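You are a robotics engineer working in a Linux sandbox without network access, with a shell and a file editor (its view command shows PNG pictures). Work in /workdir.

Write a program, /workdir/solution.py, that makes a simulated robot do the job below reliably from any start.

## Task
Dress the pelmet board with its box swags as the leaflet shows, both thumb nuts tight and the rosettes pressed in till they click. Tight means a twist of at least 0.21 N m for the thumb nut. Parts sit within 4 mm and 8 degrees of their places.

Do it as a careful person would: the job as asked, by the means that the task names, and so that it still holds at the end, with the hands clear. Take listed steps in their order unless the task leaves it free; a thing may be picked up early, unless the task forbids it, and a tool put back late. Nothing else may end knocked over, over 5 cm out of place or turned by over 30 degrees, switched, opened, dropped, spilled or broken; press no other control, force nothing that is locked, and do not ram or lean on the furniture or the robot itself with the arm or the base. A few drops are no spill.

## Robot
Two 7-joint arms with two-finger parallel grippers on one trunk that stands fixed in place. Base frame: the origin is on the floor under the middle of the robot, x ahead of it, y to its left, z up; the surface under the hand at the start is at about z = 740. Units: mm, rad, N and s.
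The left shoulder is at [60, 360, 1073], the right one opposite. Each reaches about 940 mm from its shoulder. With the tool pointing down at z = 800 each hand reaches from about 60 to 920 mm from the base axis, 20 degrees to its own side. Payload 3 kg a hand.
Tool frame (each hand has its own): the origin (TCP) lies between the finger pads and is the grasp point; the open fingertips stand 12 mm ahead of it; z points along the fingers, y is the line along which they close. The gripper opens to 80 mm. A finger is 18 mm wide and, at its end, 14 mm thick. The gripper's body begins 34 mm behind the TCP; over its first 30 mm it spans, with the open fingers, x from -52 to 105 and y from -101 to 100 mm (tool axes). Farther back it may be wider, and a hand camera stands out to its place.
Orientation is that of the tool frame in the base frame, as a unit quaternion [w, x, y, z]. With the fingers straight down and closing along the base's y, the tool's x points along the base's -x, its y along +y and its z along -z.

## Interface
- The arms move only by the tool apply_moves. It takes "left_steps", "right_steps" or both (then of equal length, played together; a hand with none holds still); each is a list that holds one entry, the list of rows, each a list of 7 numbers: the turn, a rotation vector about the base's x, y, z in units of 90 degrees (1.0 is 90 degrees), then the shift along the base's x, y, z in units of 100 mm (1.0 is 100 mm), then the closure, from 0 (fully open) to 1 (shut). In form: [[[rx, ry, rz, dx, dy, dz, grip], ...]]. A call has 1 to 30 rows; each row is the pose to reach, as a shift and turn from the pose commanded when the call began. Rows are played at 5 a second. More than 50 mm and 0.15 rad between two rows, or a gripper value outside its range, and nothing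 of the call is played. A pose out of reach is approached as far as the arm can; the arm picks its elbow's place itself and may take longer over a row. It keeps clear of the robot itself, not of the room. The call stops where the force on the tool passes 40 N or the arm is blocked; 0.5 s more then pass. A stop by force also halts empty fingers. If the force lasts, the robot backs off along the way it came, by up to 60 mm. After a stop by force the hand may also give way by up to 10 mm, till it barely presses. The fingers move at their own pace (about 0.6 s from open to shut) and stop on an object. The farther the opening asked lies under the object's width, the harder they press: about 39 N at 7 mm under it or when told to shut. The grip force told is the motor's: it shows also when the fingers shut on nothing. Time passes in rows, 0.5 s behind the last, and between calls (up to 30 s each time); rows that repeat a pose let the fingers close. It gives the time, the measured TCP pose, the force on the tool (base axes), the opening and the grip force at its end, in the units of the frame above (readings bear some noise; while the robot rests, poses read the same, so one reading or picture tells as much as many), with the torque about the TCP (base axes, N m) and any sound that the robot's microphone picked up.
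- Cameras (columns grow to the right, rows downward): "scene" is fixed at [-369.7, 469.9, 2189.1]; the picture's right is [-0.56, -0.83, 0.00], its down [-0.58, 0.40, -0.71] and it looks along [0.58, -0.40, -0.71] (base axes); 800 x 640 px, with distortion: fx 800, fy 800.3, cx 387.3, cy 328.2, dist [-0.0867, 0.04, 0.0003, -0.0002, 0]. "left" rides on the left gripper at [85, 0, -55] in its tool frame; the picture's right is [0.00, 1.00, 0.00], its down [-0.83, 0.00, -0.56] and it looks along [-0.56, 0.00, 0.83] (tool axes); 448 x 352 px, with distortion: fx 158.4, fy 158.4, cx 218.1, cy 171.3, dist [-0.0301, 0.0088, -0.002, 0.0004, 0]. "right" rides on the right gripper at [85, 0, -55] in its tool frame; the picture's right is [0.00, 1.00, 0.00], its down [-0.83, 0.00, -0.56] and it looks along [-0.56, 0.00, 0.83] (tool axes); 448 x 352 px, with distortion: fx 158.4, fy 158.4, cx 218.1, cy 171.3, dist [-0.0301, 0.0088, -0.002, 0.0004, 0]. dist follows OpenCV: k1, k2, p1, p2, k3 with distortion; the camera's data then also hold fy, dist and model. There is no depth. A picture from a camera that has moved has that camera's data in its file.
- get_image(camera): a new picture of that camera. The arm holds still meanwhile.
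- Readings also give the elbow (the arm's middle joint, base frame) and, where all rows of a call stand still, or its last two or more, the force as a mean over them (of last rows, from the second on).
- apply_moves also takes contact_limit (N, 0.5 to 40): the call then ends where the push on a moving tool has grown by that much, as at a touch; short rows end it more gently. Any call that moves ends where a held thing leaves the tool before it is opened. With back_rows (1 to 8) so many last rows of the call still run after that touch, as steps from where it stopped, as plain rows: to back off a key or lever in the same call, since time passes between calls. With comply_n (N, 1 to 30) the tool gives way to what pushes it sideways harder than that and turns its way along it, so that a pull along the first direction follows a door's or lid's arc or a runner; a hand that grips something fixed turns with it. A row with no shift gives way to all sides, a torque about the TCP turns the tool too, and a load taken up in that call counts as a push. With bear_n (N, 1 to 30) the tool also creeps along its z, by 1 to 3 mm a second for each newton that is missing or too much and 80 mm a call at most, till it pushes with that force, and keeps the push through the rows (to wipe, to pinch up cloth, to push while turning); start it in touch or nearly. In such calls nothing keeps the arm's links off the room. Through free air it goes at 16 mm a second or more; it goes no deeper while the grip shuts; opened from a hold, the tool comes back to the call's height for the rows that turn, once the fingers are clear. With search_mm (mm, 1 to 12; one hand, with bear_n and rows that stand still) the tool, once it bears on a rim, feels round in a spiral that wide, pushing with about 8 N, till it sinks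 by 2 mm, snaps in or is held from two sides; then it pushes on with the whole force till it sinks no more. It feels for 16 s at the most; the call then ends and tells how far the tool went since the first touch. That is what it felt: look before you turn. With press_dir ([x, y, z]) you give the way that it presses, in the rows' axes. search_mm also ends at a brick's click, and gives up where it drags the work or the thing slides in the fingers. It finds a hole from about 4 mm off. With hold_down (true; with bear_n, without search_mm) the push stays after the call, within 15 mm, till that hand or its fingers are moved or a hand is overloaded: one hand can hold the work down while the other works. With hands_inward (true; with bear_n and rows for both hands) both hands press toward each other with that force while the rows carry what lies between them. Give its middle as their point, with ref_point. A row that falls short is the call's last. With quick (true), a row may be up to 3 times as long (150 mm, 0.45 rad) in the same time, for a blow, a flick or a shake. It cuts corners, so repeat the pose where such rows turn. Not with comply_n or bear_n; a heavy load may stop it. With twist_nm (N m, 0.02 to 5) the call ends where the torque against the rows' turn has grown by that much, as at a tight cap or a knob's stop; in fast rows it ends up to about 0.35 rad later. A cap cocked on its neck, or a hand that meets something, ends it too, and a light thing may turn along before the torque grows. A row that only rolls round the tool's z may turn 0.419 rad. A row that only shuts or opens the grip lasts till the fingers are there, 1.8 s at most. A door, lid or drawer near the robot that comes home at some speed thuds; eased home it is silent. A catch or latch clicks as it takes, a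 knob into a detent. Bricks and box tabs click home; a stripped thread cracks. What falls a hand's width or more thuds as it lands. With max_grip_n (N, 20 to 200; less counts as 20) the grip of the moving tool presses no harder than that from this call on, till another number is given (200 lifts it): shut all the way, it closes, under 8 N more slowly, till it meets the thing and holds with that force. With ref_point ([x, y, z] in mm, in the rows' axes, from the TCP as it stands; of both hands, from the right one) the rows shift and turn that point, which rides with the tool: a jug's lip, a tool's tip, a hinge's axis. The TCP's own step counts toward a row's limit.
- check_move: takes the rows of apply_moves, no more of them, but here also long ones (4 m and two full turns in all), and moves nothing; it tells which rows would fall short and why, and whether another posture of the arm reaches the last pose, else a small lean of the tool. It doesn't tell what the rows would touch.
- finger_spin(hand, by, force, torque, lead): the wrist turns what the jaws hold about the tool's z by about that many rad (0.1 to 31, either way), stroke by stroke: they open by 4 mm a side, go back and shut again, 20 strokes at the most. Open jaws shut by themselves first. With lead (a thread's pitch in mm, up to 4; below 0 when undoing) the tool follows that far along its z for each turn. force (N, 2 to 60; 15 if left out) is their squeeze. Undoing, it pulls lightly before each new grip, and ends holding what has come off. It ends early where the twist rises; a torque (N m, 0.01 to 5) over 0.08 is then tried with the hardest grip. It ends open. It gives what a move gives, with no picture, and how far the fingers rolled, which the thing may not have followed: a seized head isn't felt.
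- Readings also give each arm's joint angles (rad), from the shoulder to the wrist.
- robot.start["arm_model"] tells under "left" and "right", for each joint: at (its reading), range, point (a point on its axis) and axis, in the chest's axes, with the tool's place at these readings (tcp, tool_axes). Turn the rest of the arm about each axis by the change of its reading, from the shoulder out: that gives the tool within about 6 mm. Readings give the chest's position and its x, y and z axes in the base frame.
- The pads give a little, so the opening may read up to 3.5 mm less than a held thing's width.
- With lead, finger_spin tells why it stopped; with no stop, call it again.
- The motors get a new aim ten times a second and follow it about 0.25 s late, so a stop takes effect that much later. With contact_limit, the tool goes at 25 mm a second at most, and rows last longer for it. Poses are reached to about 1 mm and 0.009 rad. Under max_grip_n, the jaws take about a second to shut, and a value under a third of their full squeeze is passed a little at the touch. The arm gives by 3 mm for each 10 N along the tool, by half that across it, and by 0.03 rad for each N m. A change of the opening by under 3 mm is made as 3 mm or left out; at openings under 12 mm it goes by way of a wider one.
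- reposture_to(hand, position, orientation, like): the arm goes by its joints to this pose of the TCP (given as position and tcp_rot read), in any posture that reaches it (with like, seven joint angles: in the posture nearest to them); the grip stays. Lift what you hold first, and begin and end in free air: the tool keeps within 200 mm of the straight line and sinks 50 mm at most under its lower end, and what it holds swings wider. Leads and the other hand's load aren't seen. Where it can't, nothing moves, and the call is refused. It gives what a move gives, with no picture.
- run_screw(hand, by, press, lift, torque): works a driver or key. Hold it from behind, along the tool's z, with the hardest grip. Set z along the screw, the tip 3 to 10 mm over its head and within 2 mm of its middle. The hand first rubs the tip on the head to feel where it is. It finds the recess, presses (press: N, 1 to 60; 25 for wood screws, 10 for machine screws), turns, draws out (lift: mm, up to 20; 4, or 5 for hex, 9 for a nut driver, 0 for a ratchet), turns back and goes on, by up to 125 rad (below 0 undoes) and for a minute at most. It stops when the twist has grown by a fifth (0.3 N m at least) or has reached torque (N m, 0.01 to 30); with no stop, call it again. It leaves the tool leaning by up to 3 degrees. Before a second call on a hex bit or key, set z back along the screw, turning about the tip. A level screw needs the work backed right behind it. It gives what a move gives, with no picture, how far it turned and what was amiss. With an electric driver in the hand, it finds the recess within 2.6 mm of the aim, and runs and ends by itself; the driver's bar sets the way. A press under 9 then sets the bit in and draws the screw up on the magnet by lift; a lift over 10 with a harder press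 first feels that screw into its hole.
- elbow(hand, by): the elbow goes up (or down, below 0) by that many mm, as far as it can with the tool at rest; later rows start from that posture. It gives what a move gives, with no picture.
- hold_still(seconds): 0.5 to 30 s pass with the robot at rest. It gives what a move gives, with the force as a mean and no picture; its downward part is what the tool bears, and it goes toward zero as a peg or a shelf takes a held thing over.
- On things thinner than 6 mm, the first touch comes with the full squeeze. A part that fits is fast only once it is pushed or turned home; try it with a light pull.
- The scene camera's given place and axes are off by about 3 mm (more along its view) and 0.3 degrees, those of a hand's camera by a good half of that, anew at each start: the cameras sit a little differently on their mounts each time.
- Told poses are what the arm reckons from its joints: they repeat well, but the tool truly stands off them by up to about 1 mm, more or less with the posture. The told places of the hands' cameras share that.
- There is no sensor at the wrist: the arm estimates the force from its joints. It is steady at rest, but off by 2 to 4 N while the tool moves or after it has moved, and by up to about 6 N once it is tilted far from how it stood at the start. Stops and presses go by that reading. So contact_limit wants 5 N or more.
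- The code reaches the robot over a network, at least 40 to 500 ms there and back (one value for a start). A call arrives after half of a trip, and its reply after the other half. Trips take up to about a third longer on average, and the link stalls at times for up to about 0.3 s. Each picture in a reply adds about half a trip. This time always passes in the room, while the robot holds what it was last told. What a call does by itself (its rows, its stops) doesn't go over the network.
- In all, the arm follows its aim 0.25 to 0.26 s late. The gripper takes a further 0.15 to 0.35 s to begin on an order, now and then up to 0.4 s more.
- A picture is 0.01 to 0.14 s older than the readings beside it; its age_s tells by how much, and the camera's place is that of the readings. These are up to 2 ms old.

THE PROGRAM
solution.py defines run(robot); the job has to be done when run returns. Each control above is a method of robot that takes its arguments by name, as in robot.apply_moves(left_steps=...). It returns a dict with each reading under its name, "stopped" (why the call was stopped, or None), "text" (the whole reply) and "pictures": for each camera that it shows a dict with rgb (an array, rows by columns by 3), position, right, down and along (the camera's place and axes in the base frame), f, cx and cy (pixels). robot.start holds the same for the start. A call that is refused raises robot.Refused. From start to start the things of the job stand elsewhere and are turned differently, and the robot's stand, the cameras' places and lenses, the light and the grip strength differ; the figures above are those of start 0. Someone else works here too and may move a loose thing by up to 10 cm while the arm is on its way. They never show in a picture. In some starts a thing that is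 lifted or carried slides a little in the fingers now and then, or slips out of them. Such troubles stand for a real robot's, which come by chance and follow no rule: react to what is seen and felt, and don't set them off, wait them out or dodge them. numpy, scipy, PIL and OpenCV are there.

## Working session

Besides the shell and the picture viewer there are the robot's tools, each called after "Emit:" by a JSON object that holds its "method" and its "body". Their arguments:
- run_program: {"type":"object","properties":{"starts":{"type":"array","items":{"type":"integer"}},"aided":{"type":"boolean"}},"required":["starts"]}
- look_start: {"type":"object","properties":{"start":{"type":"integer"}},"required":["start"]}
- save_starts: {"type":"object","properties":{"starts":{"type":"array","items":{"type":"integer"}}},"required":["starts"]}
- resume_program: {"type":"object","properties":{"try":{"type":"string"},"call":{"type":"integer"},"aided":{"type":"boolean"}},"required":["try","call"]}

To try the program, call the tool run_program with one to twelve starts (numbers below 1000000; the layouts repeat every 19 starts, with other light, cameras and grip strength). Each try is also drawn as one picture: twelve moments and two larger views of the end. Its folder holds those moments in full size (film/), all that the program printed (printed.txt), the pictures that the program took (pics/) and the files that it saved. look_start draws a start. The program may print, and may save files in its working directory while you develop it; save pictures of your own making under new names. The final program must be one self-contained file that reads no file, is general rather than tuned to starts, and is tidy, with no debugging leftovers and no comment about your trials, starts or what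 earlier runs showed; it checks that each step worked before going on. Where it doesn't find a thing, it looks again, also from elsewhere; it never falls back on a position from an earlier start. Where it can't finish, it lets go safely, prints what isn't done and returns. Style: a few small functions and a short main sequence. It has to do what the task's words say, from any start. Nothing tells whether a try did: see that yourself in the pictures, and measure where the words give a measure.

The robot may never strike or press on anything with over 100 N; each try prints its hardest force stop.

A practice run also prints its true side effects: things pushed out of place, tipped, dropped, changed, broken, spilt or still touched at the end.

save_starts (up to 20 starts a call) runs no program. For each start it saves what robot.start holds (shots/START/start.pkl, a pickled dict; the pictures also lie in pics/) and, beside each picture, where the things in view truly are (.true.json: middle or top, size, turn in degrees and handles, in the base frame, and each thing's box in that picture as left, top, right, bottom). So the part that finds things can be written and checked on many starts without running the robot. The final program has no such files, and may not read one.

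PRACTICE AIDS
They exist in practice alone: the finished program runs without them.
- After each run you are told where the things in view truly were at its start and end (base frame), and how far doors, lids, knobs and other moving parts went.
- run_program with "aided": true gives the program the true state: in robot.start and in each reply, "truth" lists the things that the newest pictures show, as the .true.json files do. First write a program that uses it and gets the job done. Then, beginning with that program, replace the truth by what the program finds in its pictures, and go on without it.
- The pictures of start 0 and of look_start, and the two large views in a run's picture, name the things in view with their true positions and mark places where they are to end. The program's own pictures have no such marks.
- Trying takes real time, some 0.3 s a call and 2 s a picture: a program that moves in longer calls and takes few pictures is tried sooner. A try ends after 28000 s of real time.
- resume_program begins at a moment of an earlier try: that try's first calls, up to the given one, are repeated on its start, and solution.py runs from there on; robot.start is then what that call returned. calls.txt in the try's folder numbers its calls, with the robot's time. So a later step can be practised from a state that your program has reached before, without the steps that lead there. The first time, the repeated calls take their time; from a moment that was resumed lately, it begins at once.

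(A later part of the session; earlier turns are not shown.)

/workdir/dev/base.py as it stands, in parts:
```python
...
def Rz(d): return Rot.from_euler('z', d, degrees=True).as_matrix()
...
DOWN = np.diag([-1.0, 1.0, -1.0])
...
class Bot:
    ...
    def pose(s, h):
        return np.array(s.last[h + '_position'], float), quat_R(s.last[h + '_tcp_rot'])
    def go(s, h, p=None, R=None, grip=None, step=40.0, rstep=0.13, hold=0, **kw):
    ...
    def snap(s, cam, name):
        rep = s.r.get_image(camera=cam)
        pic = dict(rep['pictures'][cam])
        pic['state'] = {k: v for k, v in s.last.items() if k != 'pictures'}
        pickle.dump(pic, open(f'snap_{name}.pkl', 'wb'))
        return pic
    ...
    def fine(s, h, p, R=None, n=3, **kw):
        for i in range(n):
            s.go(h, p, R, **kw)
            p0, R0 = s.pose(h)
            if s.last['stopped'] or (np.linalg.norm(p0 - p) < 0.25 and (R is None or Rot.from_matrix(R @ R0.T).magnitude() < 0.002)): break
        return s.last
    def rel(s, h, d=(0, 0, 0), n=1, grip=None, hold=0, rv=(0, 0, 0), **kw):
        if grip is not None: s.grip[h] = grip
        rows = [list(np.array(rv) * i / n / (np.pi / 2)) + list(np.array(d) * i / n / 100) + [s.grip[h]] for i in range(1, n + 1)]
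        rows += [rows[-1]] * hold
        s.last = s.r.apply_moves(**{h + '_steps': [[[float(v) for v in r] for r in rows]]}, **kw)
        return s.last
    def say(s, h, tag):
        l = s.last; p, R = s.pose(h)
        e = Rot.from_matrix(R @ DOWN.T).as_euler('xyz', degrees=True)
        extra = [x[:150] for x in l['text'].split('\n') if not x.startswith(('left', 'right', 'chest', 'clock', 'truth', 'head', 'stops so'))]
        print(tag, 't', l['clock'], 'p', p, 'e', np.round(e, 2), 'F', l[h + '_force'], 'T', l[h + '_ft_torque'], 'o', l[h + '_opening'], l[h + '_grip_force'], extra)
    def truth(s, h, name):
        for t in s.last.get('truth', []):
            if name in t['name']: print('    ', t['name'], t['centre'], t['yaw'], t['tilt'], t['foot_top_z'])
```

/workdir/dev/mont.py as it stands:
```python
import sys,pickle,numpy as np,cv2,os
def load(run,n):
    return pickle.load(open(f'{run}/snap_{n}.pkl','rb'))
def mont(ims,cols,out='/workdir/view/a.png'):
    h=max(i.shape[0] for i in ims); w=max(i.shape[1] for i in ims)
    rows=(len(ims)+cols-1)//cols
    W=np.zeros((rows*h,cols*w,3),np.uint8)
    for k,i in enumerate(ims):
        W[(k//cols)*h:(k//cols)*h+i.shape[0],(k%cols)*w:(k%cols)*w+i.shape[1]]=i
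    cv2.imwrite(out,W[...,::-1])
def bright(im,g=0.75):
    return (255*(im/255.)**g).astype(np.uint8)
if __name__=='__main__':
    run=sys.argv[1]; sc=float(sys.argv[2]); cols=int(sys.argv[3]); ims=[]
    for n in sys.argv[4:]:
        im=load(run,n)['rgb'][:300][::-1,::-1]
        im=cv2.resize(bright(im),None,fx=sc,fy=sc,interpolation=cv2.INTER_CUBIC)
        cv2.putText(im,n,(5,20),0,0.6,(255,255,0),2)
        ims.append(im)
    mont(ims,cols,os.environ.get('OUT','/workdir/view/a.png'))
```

Emit:
{"method": "resume_program", "body": {"try": "runs/015_start9", "call": 208, "aided": true}}

```text
start 9: the program ran to its end; ended at 485 s after 34 calls; force stops 0; side effects: pm rosette0 is still touched; picture: runs/019_start9/film.png
truly, at the start (base frame, mm): sample swag middle [587.0, 235.0, 815.0], turned -90.0 degrees; sample swag middle [587.0, -535.0, 815.0], turned -90.0 degrees; pleated tail middle [733.0, 160.0, 832.0], turned -90.0 degrees; pleated tail middle [733.0, -460.0, 832.0], turned -90.0 degrees; fabric bell middle [732.0, 260.0, 858.0], turned -90.0 degrees; cover strip middle [685.0, -147.0, 756.0], turned -89.0 degrees; thumb nut middle [598.0, -89.0, 747.0], turned -63.0 degrees; gold rosette middle [761.0, -554.0, 814.0], turned -90.0 degrees; thumb nut middle [617.0, -241.0, 747.0], turned -79.0 degrees; gold rosette middle [761.0, -626.0, 814.0], turned -90.0 degrees
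truly, at the end (base frame, mm): sample swag middle [727.0, -35.0, 870.0], turned -90.0 degrees; sample swag middle [727.0, -264.0, 870.0], turned -90.0 degrees; pleated tail middle [724.0, 52.0, 851.0], turned -90.0 degrees; pleated tail middle [723.0, -352.0, 852.0], turned -89.0 degrees; fabric bell middle [722.0, -150.0, 878.0], turned -90.0 degrees; cover strip middle [751.0, -150.0, 943.0], turned -90.0 degrees; thumb nut middle [540.0, -88.0, 747.0], turned -69.0 degrees; gold rosette middle [716.0, -352.0, 944.0], turned -90.0 degrees; thumb nut middle [764.0, -260.0, 956.0], turned -85.0 degrees; gold rosette middle [761.0, -626.0, 814.0], turned -90.0 degrees; pelmet leaflet middle [1069.0, -150.0, 973.0], turned -90.0 degrees
n row 13 (right hand): the force on the tool changed by as much as was asked; the commanded pose now lies on the row's line, as far along as "]
shut t 458.1 p [ 786.7 -553.9  831.7] e [-0.34  0.    0.  ] F [-0.5, -1.1, -0.2] T [0.22, -0.09, 0.06] o 7.9 32.8 []
     gold rosette [761.0, -554.0, 814.0] -90.0 1 [792.0, 837.0]
     gold rosette [761.0, -626.0, 814.0] -90.0 1 [792.0, 837.0]
lift t 460.0 p [ 786.8 -554.1  837.2] e [-0.34  0.    0.  ] F [-1.3, -0.9, 1.2] T [0.09, -0.15, -0.06] o 7.9 32.9 []
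lift t 461.6 p [ 787.  -554.1  843.4] e [-0.34  0.    0.  ] F [-2.4, -0.8, -0.9] T [0.16, -0.22, -0.3] o 7.9 32.7 []
lift t 463.3 p [ 786.9 -554.2  849.3] e [-0.34  0.    0.  ] F [-0.6, -0.6, 0.7] T [0.12, 0.0, -0.05] o 7.9 32.8 []
     gold rosette [761.0, -554.0, 832.0] -90.0 1 [809.0, 854.0]
     gold rosette [761.0, -626.0, 814.0] -90.0 1 [792.0, 837.0]
     gold rosette [716.0, -353.0, 982.0] -90.0 1 [960.0, 1005.0]
     gold rosette [761.0, -626.0, 814.0] -90.0 1 [792.0, 837.0]
     gold rosette [716.0, -352.0, 961.0] -90.0 1 [939.0, 983.0]
     gold rosette [761.0, -626.0, 814.0] -90.0 1 [792.0, 837.0]
sink t 470.2 p [ 741.5 -352.6  976.1] e [0.11 0.11 0.  ] F [-1.1, -1.5, -0.1] T [0.26, 0.05, -0.17] o 7.9 33.2 []
sink t 471.6 p [ 741.7 -352.6  974.7] e [ 0.11  0.11 -0.11] F [-0.9, -1.5, 1.0] T [0.31, 0.02, -0.17] o 7.9 33.2 []
sink t 473.1 p [ 741.5 -352.6  972.3] e [0.11 0.11 0.  ] F [0.1, -0.9, 2.1] T [0.08, 0.08, -0.14] o 7.9 32.9 []
sink t 474.6 p [ 741.7 -352.6  970.3] e [ 0.11  0.11 -0.11] F [0.8, -0.9, 2.5] T [0.25, 0.1, -0.12] o 7.9 33.0 []
sink t 476.0 p [ 741.8 -352.6  968.9] e [ 0.11  0.11 -0.11] F [1.2, -0.9, 1.9] T [0.24, 0.15, 0.05] o 7.9 32.6 []
sink t 477.4 p [ 741.9 -352.5  966.5] e [0.11 0.11 0.  ] F [1.2, -0.3, 0.9] T [0.0, 0.23, 0.02] o 12.1 33.6 []
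sink t 478.9 p [ 742.  -352.6  964.2] e [0.11 0.11 0.  ] F [1.2, -0.7, 1.7] T [0.03, 0.17, 0.08] o 12.8 33.2 []
sink t 480.3 p [ 742.1 -352.3  962. ] e [ 0.11  0.11 -0.11] F [0.6, 0.3, 1.0] T [0.02, 0.09, 0.09] o 12.8 32.8 []
sink t 481.8 p [ 742.2 -352.3  961.5] e [ 0.11  0.11 -0.11] F [0.2, -0.7, 2.9] T [0.09, 0.12, 0.07] o 12.8 33.3 []
sink t 483.2 p [ 742.2 -352.1  961.4] e [0.   0.11 0.  ] F [0.1, -0.7, 6.4] T [0.11, 0.15, 0.09] o 12.8 33.3 []
sink t 484.7 p [ 741.9 -352.1  961.3] e [ 0.11 -0.11 -0.11] F [0.6, -0.8, 9.5] T [0.08, 0.18, 0.11] o 12.8 32.9 []
     gold rosette [716.0, -352.0, 944.0] -90.0 1 [921.0, 966.0]
     gold rosette [761.0, -626.0, 814.0] -90.0 1 [792.0, 837.0]
```

```bash
cd /workdir && cut -c1-330 runs/019_start9/printed.txt | head -5; python3 dev/mont.py runs/019_start9 1.6 2 r_over r_touch r_lift r_above r_near r_in; tail -3 runs/019_start9/calls.txt
```

```text
down t 453.2 p [ 787.  -554.2  840. ] e [-0.34  0.    0.  ] F [-1.1, -0.9, -0.4] T [0.1, -0.2, 0.02] o 28.6 0.1 []
touch t 456.7 p [ 786.8 -553.9  831.6] e [-0.34  0.11 -0.  ] F [-0.4, -1.4, 0.0] T [0.2, -0.08, 0.07] o 28.4 0.1 ["stopped in row 13 (right hand): the force on the tool changed by as much as was asked; the commanded pose now lies on the row's line, as far along as "]
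shut t 458.1 p [ 786.7 -553.9  831.7] e [-0.34  0.    0.  ] F [-0.5, -1.1, -0.2] T [0.22, -0.09, 0.06] o 7.9 32.8 []
     gold rosette [761.0, -554.0, 814.0] -90.0 1 [792.0, 837.0]
     gold rosette [761.0, -626.0, 814.0] -90.0 1 [792.0, 837.0]
240 483.2 s apply_moves
241 484.7 s apply_moves
242 484.8 s get_image
```

View /workdir/view/a.png

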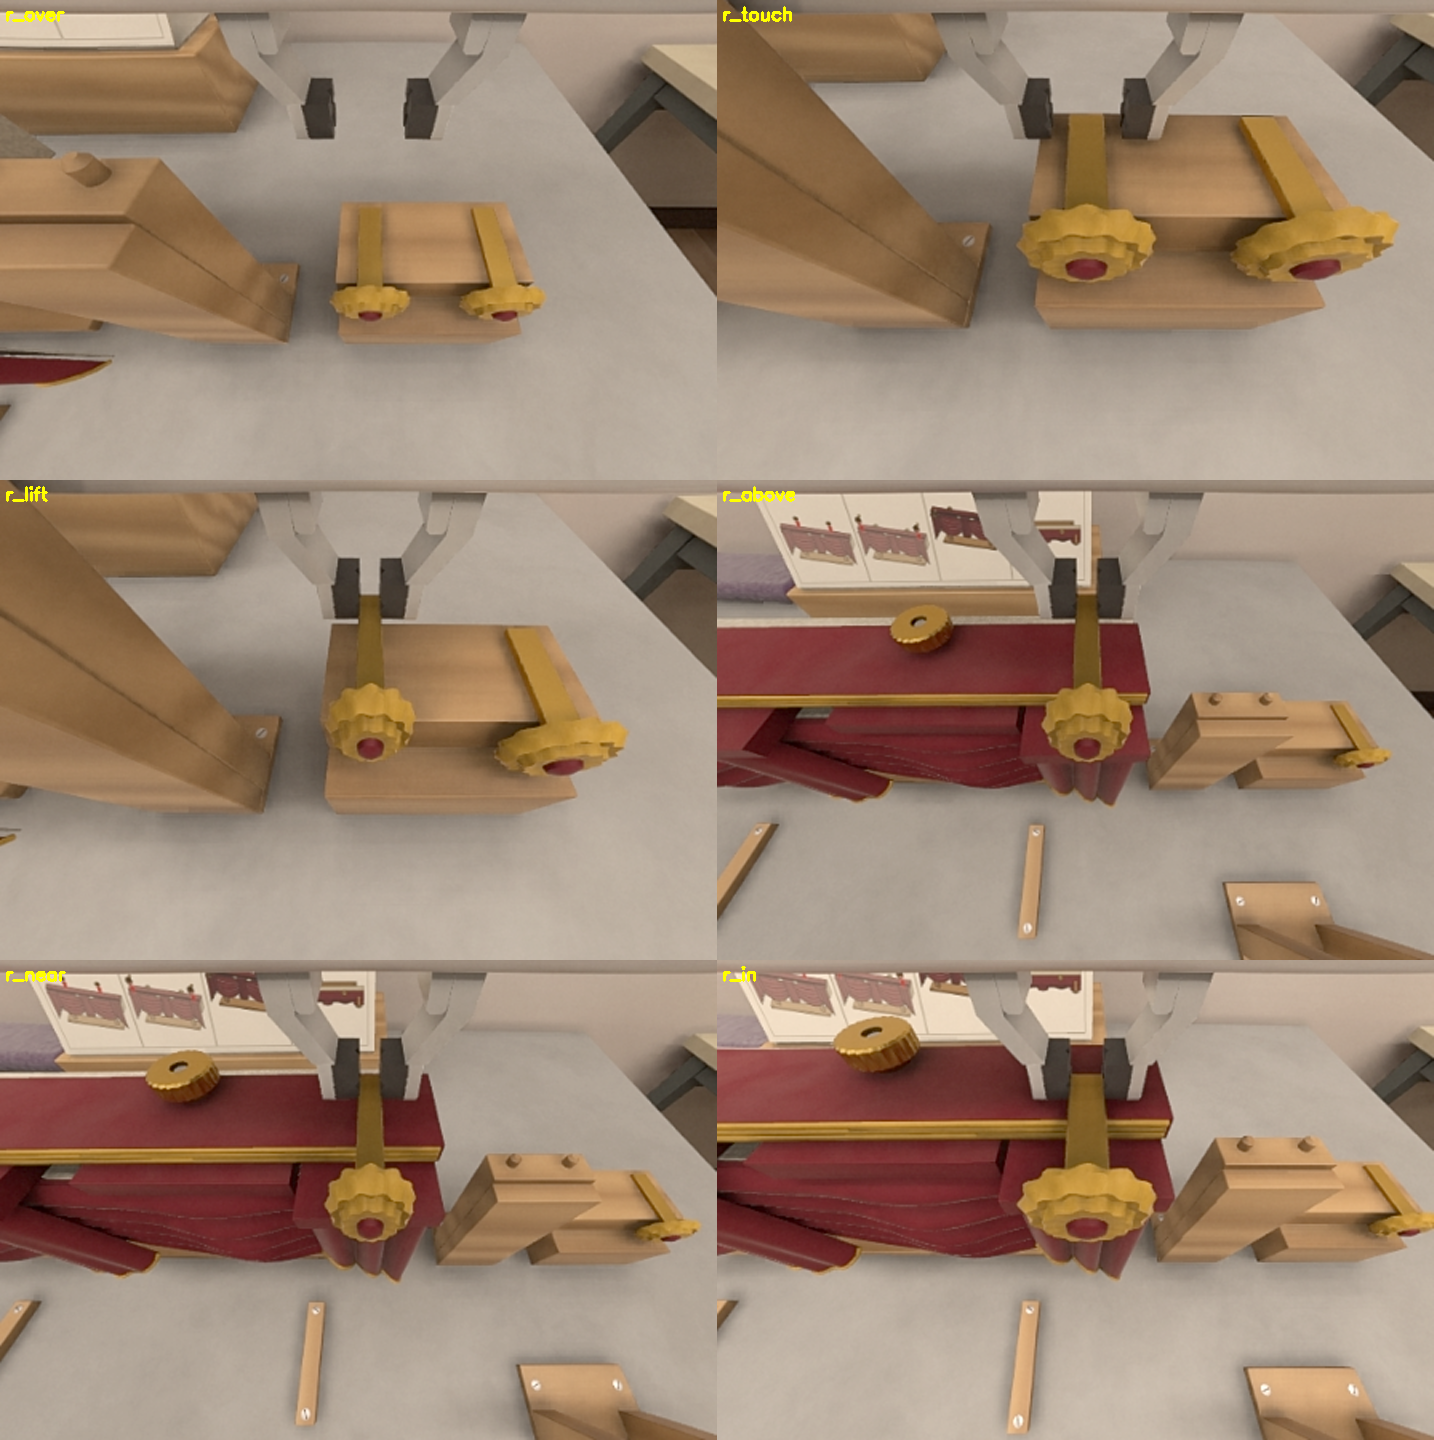

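```bash
cd /workdir && cat > dev/e13.py <<'EOF'
def run(robot):
    b = Bot(robot); h = 'right'
    b.grip['right'] = 1
    for i in range(8):
        b.rel(h, [0, 0, -1.5], n=2, hold=2); b.say(h, 'sink')
        if b.last['right_force'][2] > 28: break
    b.snap(h, 'r_in'); b.truth(h, 'rosette')
    b.go(h, [741.5, -352.2, 962], DOWN, hold=2); b.say(h, 'ease')
    b.rel(h, grip=0.65); b.rel(h, [0, 0, 15], n=2); b.snap(h, 'r_free'); b.truth(h, 'rosette')
    b.rel(h, grip=1)
    b.go(h, [740, -352.2, 968], DOWN, step=3)
    for i in range(12):
        b.rel(h, [0, 0, -1.5], n=2, hold=2); b.say(h, 'press')
        if b.last['right_force'][2] > 28: break
    b.snap(h, 'r_pressed'); b.truth(h, 'rosette')
    b.rel(h, [0, 0, 30], n=2); b.snap(h, 'r_end'); b.truth(h, 'rosette')
EOF
cat dev/base.py dev/e13.py > solution.py
```

```text
(no output)
```

Emit:
{"method": "resume_program", "body": {"try": "runs/019_start9", "call": 242, "aided": true}}

```text
start 9: the program ran to its end; ended at 523 s after 30 calls; force stops 0; side effects: pm rosette0 is still touched; picture: runs/020_start9/film.png
truly, at the start (base frame, mm): sample swag middle [587.0, 235.0, 815.0], turned -90.0 degrees; sample swag middle [587.0, -535.0, 815.0], turned -90.0 degrees; pleated tail middle [733.0, 160.0, 832.0], turned -90.0 degrees; pleated tail middle [733.0, -460.0, 832.0], turned -90.0 degrees; fabric bell middle [732.0, 260.0, 858.0], turned -90.0 degrees; cover strip middle [685.0, -147.0, 756.0], turned -89.0 degrees; thumb nut middle [598.0, -89.0, 747.0], turned -63.0 degrees; gold rosette middle [761.0, -554.0, 814.0], turned -90.0 degrees; thumb nut middle [617.0, -241.0, 747.0], turned -79.0 degrees; gold rosette middle [761.0, -626.0, 814.0], turned -90.0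 degrees
truly, at the end (base frame, mm): sample swag middle [727.0, -35.0, 870.0], turned -90.0 degrees; sample swag middle [727.0, -264.0, 870.0], turned -90.0 degrees; pleated tail middle [724.0, 52.0, 851.0], turned -90.0 degrees; pleated tail middle [723.0, -352.0, 852.0], turned -89.0 degrees; fabric bell middle [722.0, -150.0, 878.0], turned -90.0 degrees; cover strip middle [751.0, -150.0, 943.0], turned -90.0 degrees; thumb nut middle [540.0, -88.0, 747.0], turned -69.0 degrees; gold rosette middle [715.0, -353.0, 963.0], turned -90.0 degrees; thumb nut middle [764.0, -260.0, 956.0], turned -81.0 degrees; gold rosette middle [761.0, -626.0, 814.0], turned -90.0 degrees; pelmet leaflet middle [1069.0, -150.0, 973.0], turned -90.0 degrees
5] o 12.8 33.4 []
sink t 492.1 p [ 741.8 -351.9  960.4] e [ 0.   -0.23  0.  ] F [-5.7, 0.5, 19.3] T [0.0, 0.41, 0.02] o 12.8 33.1 []
sink t 493.6 p [ 741.8 -351.9  960.4] e [ 0.   -0.23  0.  ] F [-6.9, 0.3, 22.6] T [0.0, 0.44, 0.01] o 12.8 32.5 []
sink t 495.0 p [ 741.8 -351.9  960.4] e [ 0.   -0.23  0.  ] F [-7.6, 0.4, 24.3] T [0.0, 0.46, 0.03] o 12.8 32.7 []
sink t 496.5 p [ 741.8 -351.9  960.4] e [ 0.   -0.23  0.  ] F [-8.6, 0.3, 27.6] T [0.0, 0.52, 0.05] o 12.8 32.9 []
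     gold rosette [716.0, -352.0, 943.0] -90.0 0 [921.0, 965.0]
     gold rosette [761.0, -626.0, 814.0] -90.0 1 [792.0, 837.0]
ease t 498.0 p [ 741.8 -351.8  960.4] e [ 0.   -0.34  0.  ] F [-4.4, 0.4, 25.2] T [-0.01, 0.49, 0.02] o 12.8 33.2 []
     gold rosette [716.0, -352.0, 943.0] -90.0 0 [921.0, 965.0]
     gold rosette [761.0, -626.0, 814.0] -90.0 1 [792.0, 837.0]
press t 505.4 p [ 741.1 -351.9  960.7] e [0.11 0.   0.  ] F [6.6, 3.0, -11.1] T [-0.12, -0.19, 0.01] o 12.8 33.4 []
press t 506.9 p [ 741.1 -351.9  960.7] e [0.11 0.   0.  ] F [5.9, 3.1, -9.4] T [-0.13, -0.21, -0.02] o 12.8 33.2 []
press t 508.3 p [ 741.1 -351.9  960.7] e [0.11 0.   0.  ] F [4.8, 2.9, -6.0] T [-0.14, -0.15, -0.02] o 12.8 33.3 []
press t 509.7 p [ 741.  -351.9  960.7] e [0.11 0.   0.  ] F [4.3, 2.9, -4.4] T [-0.13, -0.13, -0.03] o 12.8 33.3 []
press t 511.2 p [ 741.  -351.9  960.7] e [0. 0. 0.] F [3.1, 2.9, -0.5] T [-0.11, -0.06, -0.02] o 12.8 32.7 []
press t 512.7 p [ 741.  -351.9  960.7] e [0. 0. 0.] F [2.5, 2.8, 0.6] T [-0.12, -0.07, -0.02] o 12.8 32.9 []
press t 514.1 p [ 741.  -351.9  960.7] e [ 0.   -0.11  0.  ] F [1.4, 2.8, 4.0] T [-0.14, -0.02, -0.04] o 12.8 33.1 []
press t 515.6 p [ 741.  -351.9  960.7] e [ 0.   -0.11  0.  ] F [1.3, 2.8, 5.4] T [-0.11, 0.02, -0.01] o 12.8 33.2 []
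press t 517.0 p [ 741.  -351.9  960.7] e [ 0.   -0.11  0.  ] F [-0.5, 2.6, 9.0] T [-0.12, 0.03, 0.0] o 12.8 32.9 []
press t 518.4 p [ 741.  -351.9  960.7] e [ 0.   -0.11  0.  ] F [-0.9, 2.6, 10.6] T [-0.13, 0.05, -0.02] o 12.8 33.2 []
press t 519.9 p [ 741.  -351.9  960.6] e [ 0.   -0.34  0.  ] F [-2.9, 2.3, 13.8] T [-0.14, -0.06, -0.03] o 12.8 33.3 []
press t 521.3 p [ 741.  -351.9  960.6] e [ 0.   -0.34  0.  ] F [-3.6, 2.4, 15.5] T [-0.13, -0.04, -0.04] o 12.8 32.8 []
     gold rosette [716.0, -352.0, 943.0] -90.0 0 [921.0, 965.0]
     gold rosette [761.0, -626.0, 814.0] -90.0 1 [792.0, 837.0]
     gold rosette [715.0, -354.0, 962.0] -90.0 1 [940.0, 984.0]
     gold rosette [761.0, -626.0, 814.0] -90.0 1 [792.0, 837.0]
```

```bash
cd /workdir && cut -c1-250 runs/020_start9/printed.txt | head -9; grep -rn -i "click\|sound\|heard" runs/019_start9/printed.txt runs/020_start9/printed.txt runs/020_start9/calls.txt | head; python3 dev/mont.py runs/020_start9 1.6 2 r_in r_free r_pressed r_end
```

```text
sink t 486.3 p [ 741.8 -351.9  960.5] e [0. 0. 0.] F [-2.9, -0.7, 9.9] T [-0.03, 0.21, 0.05] o 12.8 33.0 ['heard: snap']
sink t 487.7 p [ 741.8 -351.9  960.5] e [0. 0. 0.] F [-3.9, 0.6, 12.7] T [-0.02, 0.26, 0.0] o 12.8 33.1 []
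sink t 489.2 p [ 741.8 -351.9  960.5] e [ 0.   -0.11  0.  ] F [-4.5, 0.6, 14.3] T [-0.03, 0.27, 0.02] o 12.8 33.6 []
sink t 490.6 p [ 741.8 -351.9  960.4] e [ 0.   -0.11  0.  ] F [-5.5, 0.4, 17.6] T [-0.03, 0.31, 0.05] o 12.8 33.4 []
sink t 492.1 p [ 741.8 -351.9  960.4] e [ 0.   -0.23  0.  ] F [-5.7, 0.5, 19.3] T [0.0, 0.41, 0.02] o 12.8 33.1 []
sink t 493.6 p [ 741.8 -351.9  960.4] e [ 0.   -0.23  0.  ] F [-6.9, 0.3, 22.6] T [0.0, 0.44, 0.01] o 12.8 32.5 []
sink t 495.0 p [ 741.8 -351.9  960.4] e [ 0.   -0.23  0.  ] F [-7.6, 0.4, 24.3] T [0.0, 0.46, 0.03] o 12.8 32.7 []
sink t 496.5 p [ 741.8 -351.9  960.4] e [ 0.   -0.23  0.  ] F [-8.6, 0.3, 27.6] T [0.0, 0.52, 0.05] o 12.8 32.9 []
     gold rosette [716.0, -352.0, 943.0] -90.0 0 [921.0, 965.0]
runs/020_start9/printed.txt:1:sink t 486.3 p [ 741.8 -351.9  960.5] e [0. 0. 0.] F [-2.9, -0.7, 9.9] T [-0.03, 0.21, 0.05] o 12.8 33.0 ['heard: snap']
```

View /workdir/view/a.png

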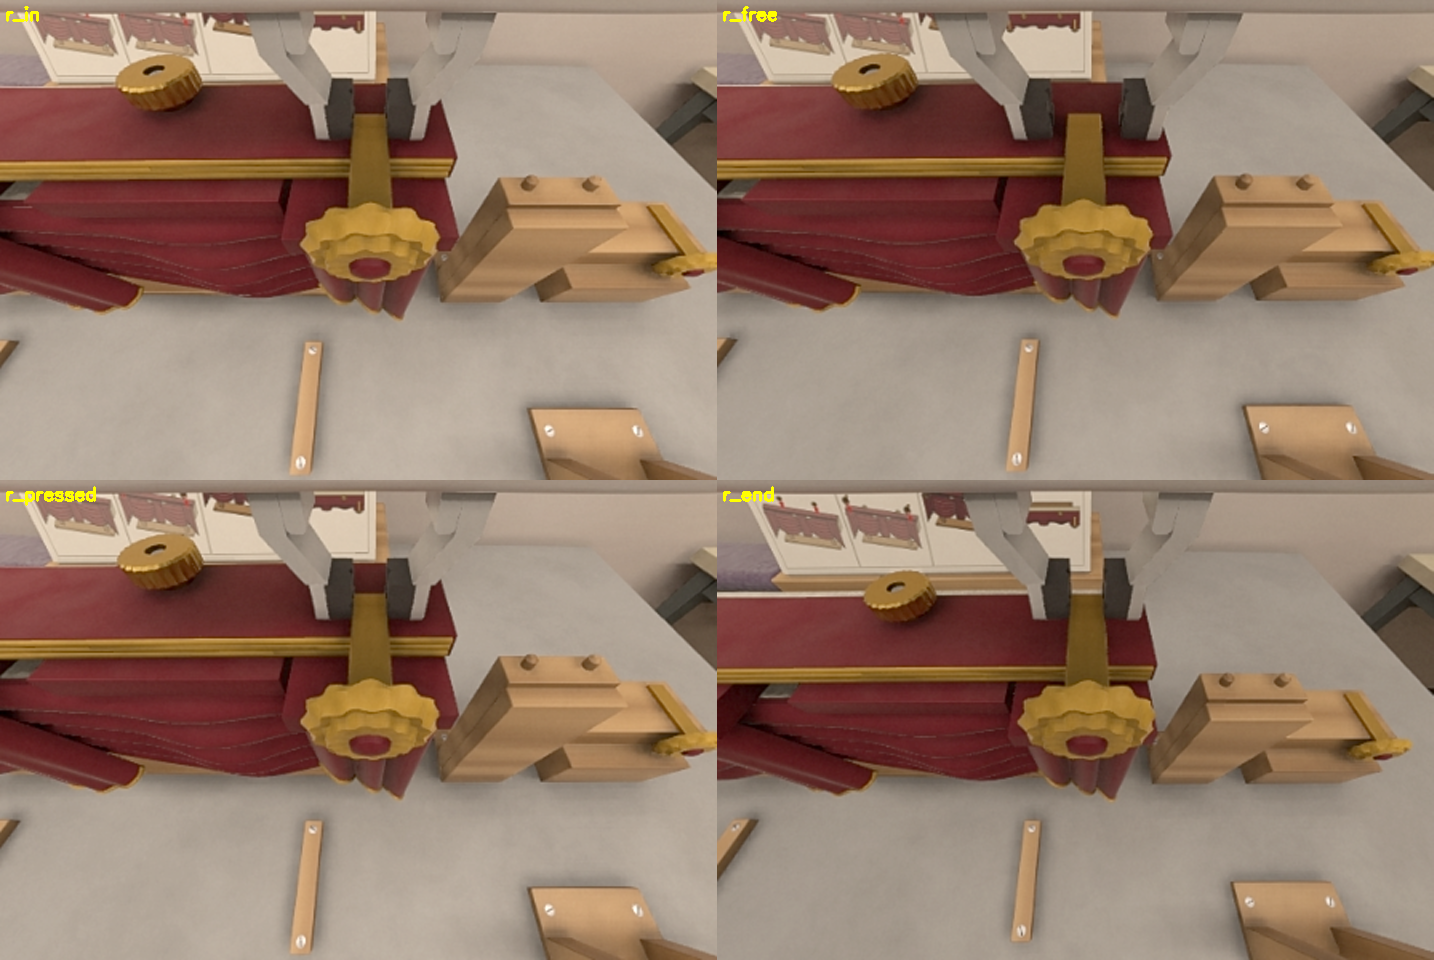

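```bash
cd /workdir
python3 -c "
import sys; sys.path.insert(0,'dev')
from mont import *
for r,ns in (('runs/019_start9','r_near r_in'),('runs/020_start9','r_in r_free r_pressed r_end')):
  for n in ns.split():
    s=load(r,n)['state']; print(n,s['clock'],[(t['name'][:5],t['centre'],t['yaw'],t['tilt']) for t in s['truth'] if t['name'] in('thumb nut','cover strip')])
"
```

```text
r_near 468.6 [('cover', [751.0, -150.0, 943.0], -90.0, 0), ('thumb', [540.0, -88.0, 747.0], -69.0, 0), ('thumb', [764.0, -260.0, 956.0], -85.0, 0)]
r_in 484.7 [('cover', [751.0, -150.0, 943.0], -90.0, 0), ('thumb', [540.0, -88.0, 747.0], -69.0, 0), ('thumb', [764.0, -260.0, 956.0], -85.0, 0)]
r_in 496.5 [('cover', [751.0, -150.0, 943.0], -90.0, 0), ('thumb', [540.0, -88.0, 747.0], -69.0, 0), ('thumb', [764.0, -260.0, 956.0], -85.0, 0)]
r_free 501.1 [('cover', [751.0, -150.0, 943.0], -90.0, 0), ('thumb', [540.0, -88.0, 747.0], -69.0, 0), ('thumb', [764.0, -260.0, 956.0], -83.0, 0)]
r_pressed 521.3 [('cover', [751.0, -150.0, 943.0], -90.0, 0), ('thumb', [540.0, -88.0, 747.0], -69.0, 0), ('thumb', [764.0, -260.0, 956.0], -81.0, 0)]
r_end 522.5 [('cover', [751.0, -150.0, 943.0], -90.0, 0), ('thumb', [540.0, -88.0, 747.0], -69.0, 0), ('thumb', [764.0, -260.0, 956.0], -81.0, 0)]
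```

```bash
cd /workdir && cat > dev/e14.py <<'EOF'
def spin(b, h, by, tq):
    b.last = b.r.finger_spin(hand=h, by=by, lead=1.25, torque=tq, force=15)
    b.say(h, 'spin'); b.snap(h, 'spin'); b.truth(h, 'nut')
    b.grip[h] = 1 - b.last[h + '_opening'] / 80
    return b.last['stopped']
def run(robot):
    b = Bot(robot); h = 'right'; RR = Rz(90) @ DOWN
    b.grip['right'] = 0.47
    b.go(h, [764.3, -260, 965.4], DOWN)
    spin(b, h, 6, 0.45)
    b.go(h, [764.3, -260, 965.4], DOWN)
    spin(b, h, 3, 0.45)
    b.rel(h, [0, 0, 50], n=2)
    b.go(h, [540, -88, 1010], DOWN, grip=0.4)
    b.go(h, [540, -88, 790], DOWN)
    b.go(h, [540, -88, 756], DOWN, step=8); b.say(h, 'down')
    b.rel(h, grip=1); b.say(h, 'shut')
    b.go(h, [540, -88, 1010], DOWN)
    b.go(h, [730, -40, 1000], DOWN); b.snap(h, 'n_front'); b.truth(h, 'nut')
    b.go(h, [764.3, -40, 985], DOWN, step=10); b.snap(h, 'n_above'); b.say(h, 'above'); b.truth(h, 'nut')
    b.rel(h, [0, 0, -18], n=18, contact_limit=6); b.say(h, 'sink'); b.snap(h, 'n_on'); b.truth(h, 'nut')
    for i in range(3):
        if spin(b, h, 31, 0.45): break
    b.rel(h, [0, 0, 50], n=2); b.snap(h, 'n_end'); b.truth(h, 'nut')
EOF
cat dev/base.py dev/e14.py > solution.py
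```

```text
(no output)
```

Emit:
{"method": "resume_program", "body": {"try": "runs/015_start9", "call": 206, "aided": true}}

```text
start 9: the program ran to its end; ended at 689 s after 26 calls; force stops 0; side effects: none; picture: runs/021_start9/film.png
truly, at the start (base frame, mm): sample swag middle [587.0, 235.0, 815.0], turned -90.0 degrees; sample swag middle [587.0, -535.0, 815.0], turned -90.0 degrees; pleated tail middle [733.0, 160.0, 832.0], turned -90.0 degrees; pleated tail middle [733.0, -460.0, 832.0], turned -90.0 degrees; fabric bell middle [732.0, 260.0, 858.0], turned -90.0 degrees; cover strip middle [685.0, -147.0, 756.0], turned -89.0 degrees; thumb nut middle [598.0, -89.0, 747.0], turned -63.0 degrees; gold rosette middle [761.0, -554.0, 814.0], turned -90.0 degrees; thumb nut middle [617.0, -241.0, 747.0], turned -79.0 degrees; gold rosette middle [761.0, -626.0, 814.0], turned -90.0 degrees
truly, at the end (base frame, mm): sample swag middle [727.0, -35.0, 870.0], turned -90.0 degrees; sample swag middle [727.0, -264.0, 870.0], turned -90.0 degrees; pleated tail middle [724.0, 52.0, 852.0], turned -90.0 degrees; pleated tail middle [723.0, -352.0, 852.0], turned -89.0 degrees; fabric bell middle [722.0, -150.0, 878.0], turned -90.0 degrees; cover strip middle [751.0, -150.0, 943.0], turned -90.0 degrees; thumb nut middle [764.0, -40.0, 956.0], turned -81.0 degrees; thumb nut middle [764.0, -260.0, 956.0], turned -92.0 degrees; gold rosette middle [761.0, -626.0, 814.0], turned -90.0 degrees; pelmet leaflet middle [1069.0, -150.0, 973.0], turned -90.0 degrees
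-0.07] o 44.2 0.0 ['fingers rolled: 2.74', 'strokes: 4', 'stopped: the twist at the wrist rose to the torque asked for']
     thumb nut [540.0, -88.0, 747.0] -69.0 0 [740.0, 755.0]
     thumb nut [764.0, -260.0, 956.0] -92.0 0 [949.0, 964.0]
spin t 478.6 p [ 764.3 -261.   966.1] e [ -0.11  -0.31 -51.95] F [-0.9, -0.6, 0.8] T [0.1, -0.04, -0.08] o 45.3 0.1 ['fingers rolled: 3.002', 'strokes: 3']
     thumb nut [540.0, -88.0, 747.0] -69.0 0 [740.0, 755.0]
     thumb nut [764.0, -260.0, 956.0] -92.0 0 [949.0, 964.0]
down t 485.6 p [539.4 -88.  756.5] e [-0.23  0.    0.23] F [-2.2, 0.8, 0.5] T [-0.27, -0.1, 0.01] o 48.4 0.0 []
shut t 487.6 p [539.5 -88.2 756.2] e [-0.23  0.    0.23] F [-2.5, 0.4, 0.4] T [-0.14, -0.09, -0.01] o 27.3 32.7 []
     thumb nut [731.0, -41.0, 992.0] -69.0 0 [984.0, 999.0]
     thumb nut [764.0, -260.0, 956.0] -92.0 0 [949.0, 964.0]
above t 492.9 p [764.6 -39.3 984.9] e [ 0.23 -0.11  0.11] F [-0.6, -1.1, 1.2] T [0.15, -0.04, -0.11] o 27.3 32.9 []
     thumb nut [765.0, -39.0, 976.0] -69.0 0 [969.0, 984.0]
     thumb nut [764.0, -260.0, 956.0] -92.0 0 [949.0, 964.0]
sink t 496.8 p [763.7 -40.4 972.3] e [ 0.11 -0.    0.11] F [0.7, -0.2, 1.2] T [-0.03, 0.02, -0.15] o 27.3 33.0 ["stopped in row 16 (right hand): the force on the tool changed by as much as was asked; the commanded pose now lies on the row's line, as far along as "]
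     thumb nut [764.0, -40.0, 964.0] -68.0 0 [956.0, 971.0]
     thumb nut [764.0, -260.0, 956.0] -92.0 0 [949.0, 964.0]
spin t 560.2 p [763.6 -39.9 968.8] e [  0.05   0.65 -80.59] F [-1.1, -1.4, 1.1] T [0.02, -0.05, -0.09] o 42.5 0.0 ['fingers rolled: 17.104', 'strokes: 6']
     thumb nut [764.0, -40.0, 961.0] 32.0 0 [953.0, 968.0]
     thumb nut [764.0, -260.0, 956.0] -92.0 0 [949.0, 964.0]
spin t 623.6 p [762.8 -40.6 966.2] e [  0.35   0.3  -81.49] F [0.0, -0.2, 0.2] T [-0.06, 0.26, 0.0] o 42.5 0.2 ['fingers rolled: 15.708', 'strokes: 6']
     thumb nut [764.0, -40.0, 957.0] -149.0 0 [950.0, 965.0]
     thumb nut [764.0, -260.0, 956.0] -92.0 0 [949.0, 964.0]
spin t 687.3 p [763.8 -40.4 964.9] e [ -0.09  -0.24 -13.78] F [-0.9, -1.3, 0.7] T [0.05, -0.02, -0.17] o 42.2 0.0 ['fingers rolled: 11.38', 'strokes: 6', 'stopped: the twist at the wrist rose to the torque asked for']
     thumb nut [764.0, -40.0, 956.0] -81.0 0 [949.0, 964.0]
     thumb nut [764.0, -260.0, 956.0] -92.0 0 [949.0, 964.0]
     thumb nut [764.0, -40.0, 956.0] -81.0 0 [949.0, 964.0]
     thumb nut [764.0, -260.0, 956.0] -92.0 0 [949.0, 964.0]
```

```bash
cd /workdir
cat > dev/e15.py <<'EOF'
def run(robot):
    b = Bot(robot); h = 'right'; RR = Rz(90) @ DOWN
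    b.grip['right'] = 1
    for dx, dy, dyaw in [(1.5, 0, 0), (-1.5, 0, 0), (0, 1.5, 0), (0, 0, 0.6), (0, 0, -0.6), (2.5, 0, 0), (0, -2.5, 0), (0, 0, 1.0), (0, 0, -1.0), (-3.5, 0, 0)]:
        R = Rz(0.9 + dyaw) @ RR
        b.fine(h, [751.2 + dx, -212.3 + dy, 980], R); b.say(h, 'aim %s' % [dx, dy, dyaw])
        b.rel(h, [0, 0, -30], n=30, contact_limit=8); b.say(h, '    sunk')
        b.snap(h, 'x'); b.truth(h, 'strip')
        b.rel(h, [0, 0, 982 - b.pose(h)[0][2]], n=8); b.snap(h, 'x'); b.truth(h, 'strip')
EOF
cat dev/base.py dev/e15.py > solution.py
```

```text
(no output)
```

Emit:
{"method": "resume_program", "body": {"try": "runs/011_start9", "call": 163, "aided": true}}

```text
start 9: the program ran to its end; ended at 317 s after 70 calls; force stops 0; side effects: pm strip is still touched; picture: runs/022_start9/film.png
truly, at the start (base frame, mm): sample swag middle [587.0, 235.0, 815.0], turned -90.0 degrees; sample swag middle [587.0, -535.0, 815.0], turned -90.0 degrees; pleated tail middle [733.0, 160.0, 832.0], turned -90.0 degrees; pleated tail middle [733.0, -460.0, 832.0], turned -90.0 degrees; fabric bell middle [732.0, 260.0, 858.0], turned -90.0 degrees; cover strip middle [685.0, -147.0, 756.0], turned -89.0 degrees; thumb nut middle [598.0, -89.0, 747.0], turned -63.0 degrees; gold rosette middle [761.0, -554.0, 814.0], turned -90.0 degrees; thumb nut middle [617.0, -241.0, 747.0], turned -79.0 degrees; gold rosette middle [761.0, -626.0, 814.0], turned -90.0 degrees
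truly, at the end (base frame, mm): sample swag middle [727.0, -35.0, 870.0], turned -90.0 degrees; sample swag middle [727.0, -264.0, 870.0], turned -90.0 degrees; pleated tail middle [725.0, 53.0, 851.0], turned -91.0 degrees; pleated tail middle [724.0, -352.0, 851.0], turned -89.0 degrees; fabric bell middle [723.0, -150.0, 877.0], turned -90.0 degrees; cover strip middle [750.0, -150.0, 968.0], turned -90.0 degrees; thumb nut middle [540.0, -88.0, 747.0], turned -69.0 degrees; gold rosette middle [761.0, -554.0, 814.0], turned -90.0 degrees; thumb nut middle [540.0, -240.0, 747.0], turned -79.0 degrees; gold rosette middle [761.0, -626.0, 814.0], turned -90.0 degrees; pelmet leaflet middle [1069.0, -150.0, 973.0], turned -90.0 degrees
90.0 0 [968.0, 982.0]
aim [2.5, 0, 0] t 273.6 p [ 754. -212.  980.] e [ 0.    0.   90.89] F [-1.5, -1.4, -0.8] T [0.1, -0.22, 0.03] o 51.7 32.4 []
    sunk t 277.0 p [ 754.  -212.6  972.2] e [ 0.    0.16 90.89] F [1.3, -0.6, 0.5] T [0.08, 0.0, -0.06] o 51.7 33.2 ["stopped in row 14 (right hand): the force on the tool changed by as much as was asked; the commanded pose now lies on the row's line, as far along as "]
     cover strip [753.0, -150.0, 960.0] -89.0 4 [937.0, 984.0]
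     cover strip [753.0, -150.0, 970.0] -89.0 4 [947.0, 994.0]
aim [0, -2.5, 0] t 282.1 p [ 751.3 -213.1  979.6] e [-0.08 -0.24 90.89] F [3.1, 9.6, -0.8] T [0.41, -0.23, -0.55] o 51.7 32.8 []
    sunk t 285.0 p [ 751.3 -213.6  973.6] e [-0.33 -0.16 91.13] F [-0.4, 2.6, 0.2] T [-0.07, 0.02, 0.14] o 51.7 32.7 ["stopped in row 11 (right hand): the force on the tool changed by as much as was asked; the commanded pose now lies on the row's line, as far along as "]
     cover strip [751.0, -151.0, 964.0] -89.0 2 [950.0, 978.0]
     cover strip [751.0, -151.0, 972.0] -89.0 3 [955.0, 989.0]
aim [0, 0, 1.0] t 290.4 p [ 751.9 -212.9  980.6] e [ 0.08 -0.08 91.46] F [4.5, 0.0, -0.6] T [0.09, -0.33, -1.0] o 51.7 33.2 []
    sunk t 293.7 p [ 751.9 -212.8  972. ] e [ 0.    0.   91.78] F [4.2, -1.7, 2.3] T [0.21, 0.16, -0.49] o 51.7 32.4 ["stopped in row 13 (right hand): the force on the tool changed by as much as was asked; the commanded pose now lies on the row's line, as far along as "]
     cover strip [751.0, -150.0, 960.0] -89.0 4 [937.0, 984.0]
     cover strip [751.0, -150.0, 968.0] -89.0 6 [937.0, 998.0]
aim [0, 0, -1.0] t 298.8 p [ 750.7 -212.7  979.2] e [-0.08 -0.08 90.  ] F [-3.7, 2.3, 0.7] T [-0.11, 0.05, 0.3] o 51.7 33.6 []
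    sunk t 305.4 p [ 751.3 -212.9  950.8] e [-0.08 -0.41 89.68] F [-1.6, 1.3, 1.6] T [0.11, -0.03, 0.16] o 51.7 32.5 []
     cover strip [752.0, -150.0, 943.0] -90.0 1 [937.0, 950.0]
     cover strip [752.0, -150.0, 971.0] -90.0 2 [956.0, 987.0]
aim [-3.5, 0, 0] t 310.8 p [ 748.5 -212.9  980.6] e [-0.16  0.   90.65] F [6.1, -0.8, -0.1] T [-0.01, -0.14, -1.25] o 51.7 33.6 []
    sunk t 314.1 p [ 748.6 -212.8  974.9] e [-0.65  0.   90.81] F [0.9, -0.3, -1.8] T [0.06, -0.22, -0.23] o 51.7 33.2 ["stopped in row 13 (right hand): the force on the tool changed by as much as was asked; the commanded pose now lies on the row's line, as far along as "]
     cover strip [750.0, -149.0, 963.0] -90.0 5 [939.0, 987.0]
     cover strip [750.0, -150.0, 968.0] -90.0 6 [937.0, 998.0]
```

```bash
cd /workdir && cut -c1-150 $(ls -d runs/* | tail -1)/printed.txt
```

```text
aim [1.5, 0, 0] t 225.4 p [ 753.6 -212.6  980.4] e [-0.16  0.   90.97] F [-0.7, 0.1, -1.7] T [0.05, -0.03, -0.09] o 51.7 33.1 []
    sunk t 228.1 p [ 753.6 -212.8  975.6] e [-0.41 -0.08 90.89] F [-0.9, 0.4, 0.7] T [-0.05, 0.07, -0.01] o 51.7 33.0 ["stopped in row 10 (right hand)
     cover strip [754.0, -150.0, 968.0] -90.0 0 [962.0, 974.0]
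     cover strip [753.0, -150.0, 974.0] -90.0 0 [967.0, 981.0]
aim [-1.5, 0, 0] t 233.3 p [ 749.1 -212.2  980.5] e [ 0.08 -0.24 90.97] F [-1.5, -1.3, -0.9] T [-0.09, -0.27, -0.01] o 51.7 32.7 []
    sunk t 238.6 p [ 749.7 -212.5  963.2] e [-0.24 -0.08 90.89] F [-0.7, -2.5, 0.5] T [0.08, -0.15, -0.12] o 51.7 32.6 ["stopped in row 23 (right hand
     cover strip [749.0, -150.0, 960.0] -89.0 4 [937.0, 984.0]
     cover strip [749.0, -150.0, 979.0] -89.0 4 [957.0, 1001.0]
aim [0, 1.5, 0] t 243.7 p [ 751.3 -211.9  980.1] e [-0.24 -0.08 90.97] F [-0.9, -1.2, -1.1] T [0.02, -0.02, -0.14] o 51.7 33.0 []
    sunk t 246.2 p [ 751.2 -211.4  974.8] e [-0.24  0.08 90.81] F [-0.3, -1.2, 3.2] T [-0.21, 0.09, -0.26] o 51.7 32.6 ["stopped in row 9 (right hand)
     cover strip [751.0, -149.0, 968.0] -89.0 1 [961.0, 974.0]
     cover strip [751.0, -149.0, 975.0] -89.0 1 [968.0, 982.0]
aim [0, 0, 0.6] t 251.3 p [ 751.4 -212.7  980.4] e [ 0.32 -0.17 91.46] F [-0.2, 0.2, -1.3] T [-0.06, 0.02, -0.08] o 51.7 33.1 []
    sunk t 256.6 p [ 750.2 -212.5  962.9] e [-0.01 -0.65 91.3 ] F [0.0, -1.2, 0.4] T [0.12, -0.07, 0.08] o 51.7 32.5 ["stopped in row 23 (right hand):
     cover strip [750.0, -150.0, 960.0] -89.0 4 [937.0, 984.0]
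     cover strip [750.0, -150.0, 979.0] -89.0 4 [958.0, 1000.0]
aim [0, 0, -0.6] t 261.8 p [ 751.3 -212.1  980.5] e [ 0.    0.   90.32] F [0.1, -1.1, -1.3] T [-0.01, 0.16, -0.19] o 51.7 32.5 []
    sunk t 268.4 p [ 751.2 -212.5  950.7] e [ 0.    0.16 90.4 ] F [-0.6, 0.1, 0.3] T [-0.11, -0.1, 0.0] o 51.7 32.3 []
     cover strip [751.0, -150.0, 943.0] -90.0 0 [937.0, 949.0]
     cover strip [752.0, -150.0, 975.0] -90.0 0 [968.0, 982.0]
aim [2.5, 0, 0] t 273.6 p [ 754. -212.  980.] e [ 0.    0.   90.89] F [-1.5, -1.4, -0.8] T [0.1, -0.22, 0.03] o 51.7 32.4 []
    sunk t 277.0 p [ 754.  -212.6  972.2] e [ 0.    0.16 90.89] F [1.3, -0.6, 0.5] T [0.08, 0.0, -0.06] o 51.7 33.2 ["stopped in row 14 (right hand): 
     cover strip [753.0, -150.0, 960.0] -89.0 4 [937.0, 984.0]
     cover strip [753.0, -150.0, 970.0] -89.0 4 [947.0, 994.0]
aim [0, -2.5, 0] t 282.1 p [ 751.3 -213.1  979.6] e [-0.08 -0.24 90.89] F [3.1, 9.6, -0.8] T [0.41, -0.23, -0.55] o 51.7 32.8 []
    sunk t 285.0 p [ 751.3 -213.6  973.6] e [-0.33 -0.16 91.13] F [-0.4, 2.6, 0.2] T [-0.07, 0.02, 0.14] o 51.7 32.7 ["stopped in row 11 (right hand):
     cover strip [751.0, -151.0, 964.0] -89.0 2 [950.0, 978.0]
     cover strip [751.0, -151.0, 972.0] -89.0 3 [955.0, 989.0]
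aim [0, 0, 1.0] t 290.4 p [ 751.9 -212.9  980.6] e [ 0.08 -0.08 91.46] F [4.5, 0.0, -0.6] T [0.09, -0.33, -1.0] o 51.7 33.2 []
    sunk t 293.7 p [ 751.9 -212.8  972. ] e [ 0.    0.   91.78] F [4.2, -1.7, 2.3] T [0.21, 0.16, -0.49] o 51.7 32.4 ["stopped in row 13 (right hand):
     cover strip [751.0, -150.0, 960.0] -89.0 4 [937.0, 984.0]
     cover strip [751.0, -150.0, 968.0] -89.0 6 [937.0, 998.0]
aim [0, 0, -1.0] t 298.8 p [ 750.7 -212.7  979.2] e [-0.08 -0.08 90.  ] F [-3.7, 2.3, 0.7] T [-0.11, 0.05, 0.3] o 51.7 33.6 []
    sunk t 305.4 p [ 751.3 -212.9  950.8] e [-0.08 -0.41 89.68] F [-1.6, 1.3, 1.6] T [0.11, -0.03, 0.16] o 51.7 32.5 []
     cover strip [752.0, -150.0, 943.0] -90.0 1 [937.0, 950.0]
     cover strip [752.0, -150.0, 971.0] -90.0 2 [956.0, 987.0]
aim [-3.5, 0, 0] t 310.8 p [ 748.5 -212.9  980.6] e [-0.16  0.   90.65] F [6.1, -0.8, -0.1] T [-0.01, -0.14, -1.25] o 51.7 33.6 []
    sunk t 314.1 p [ 748.6 -212.8  974.9] e [-0.65  0.   90.81] F [0.9, -0.3, -1.8] T [0.06, -0.22, -0.23] o 51.7 33.2 ["stopped in row 13 (right hand
     cover strip [750.0, -149.0, 963.0] -90.0 5 [939.0, 987.0]
     cover strip [750.0, -150.0, 968.0] -90.0 6 [937.0, 998.0]
```

```bash
cd /workdir
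cat > dev/e16.py <<'EOF'
def err(b, h, p, R):
    p0, R0 = b.pose(h)
    return np.array(p) - p0, Rot.from_matrix(R @ R0.T).as_rotvec()
def run(robot):
    b = Bot(robot); h = 'right'; RR = Rz(90) @ DOWN
    b.grip['right'] = 1
    rng = np.random.default_rng(0)
    for mode, off, rot in [('A', [-3, -3, 4], [0, 0, -0.015]), ('B', [0, 0, 6], [0, 0, 0]), ('C', [-6, -6, 6], [0.02, 0.02, -0.03])]:
      for k in range(4):
        p = np.array([751, -212, 990]) + rng.uniform(-3, 3, 3); R = Rz(rng.uniform(-1, 1)) @ RR
        out = []
        for i in range(4):
            d, rv = err(b, h, p, R)
            rows = [list((rv + f * np.array(rot)) / (np.pi / 2)) + list((d + f * np.array(off)) / 100) + [1.0] for f in (1, 1, 0.5, 0, 0)]
            b.last = robot.apply_moves(right_steps=[[[float(v) for v in r] for r in rows]])
            d, rv = err(b, h, p, R); out.append('%5.1f %5.1f %5.1f|%5.2f %5.2f %5.2f' % (*d, *np.degrees(rv)))
        b.rel(h, [0, 0, -6], n=6); d, rv = err(b, h, p - [0, 0, 6], R); out.append('%5.1f %5.1f %5.1f|%5.2f %5.2f %5.2f' % (*d, *np.degrees(rv)))
        print(mode, '  '.join(out))
    pic = b.snap(h, 'x'); print({k: v for k, v in pic.items() if k not in ('rgb', 'state')})
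EOF
cat dev/base.py dev/e16.py > solution.py
```

```text
(no output)
```

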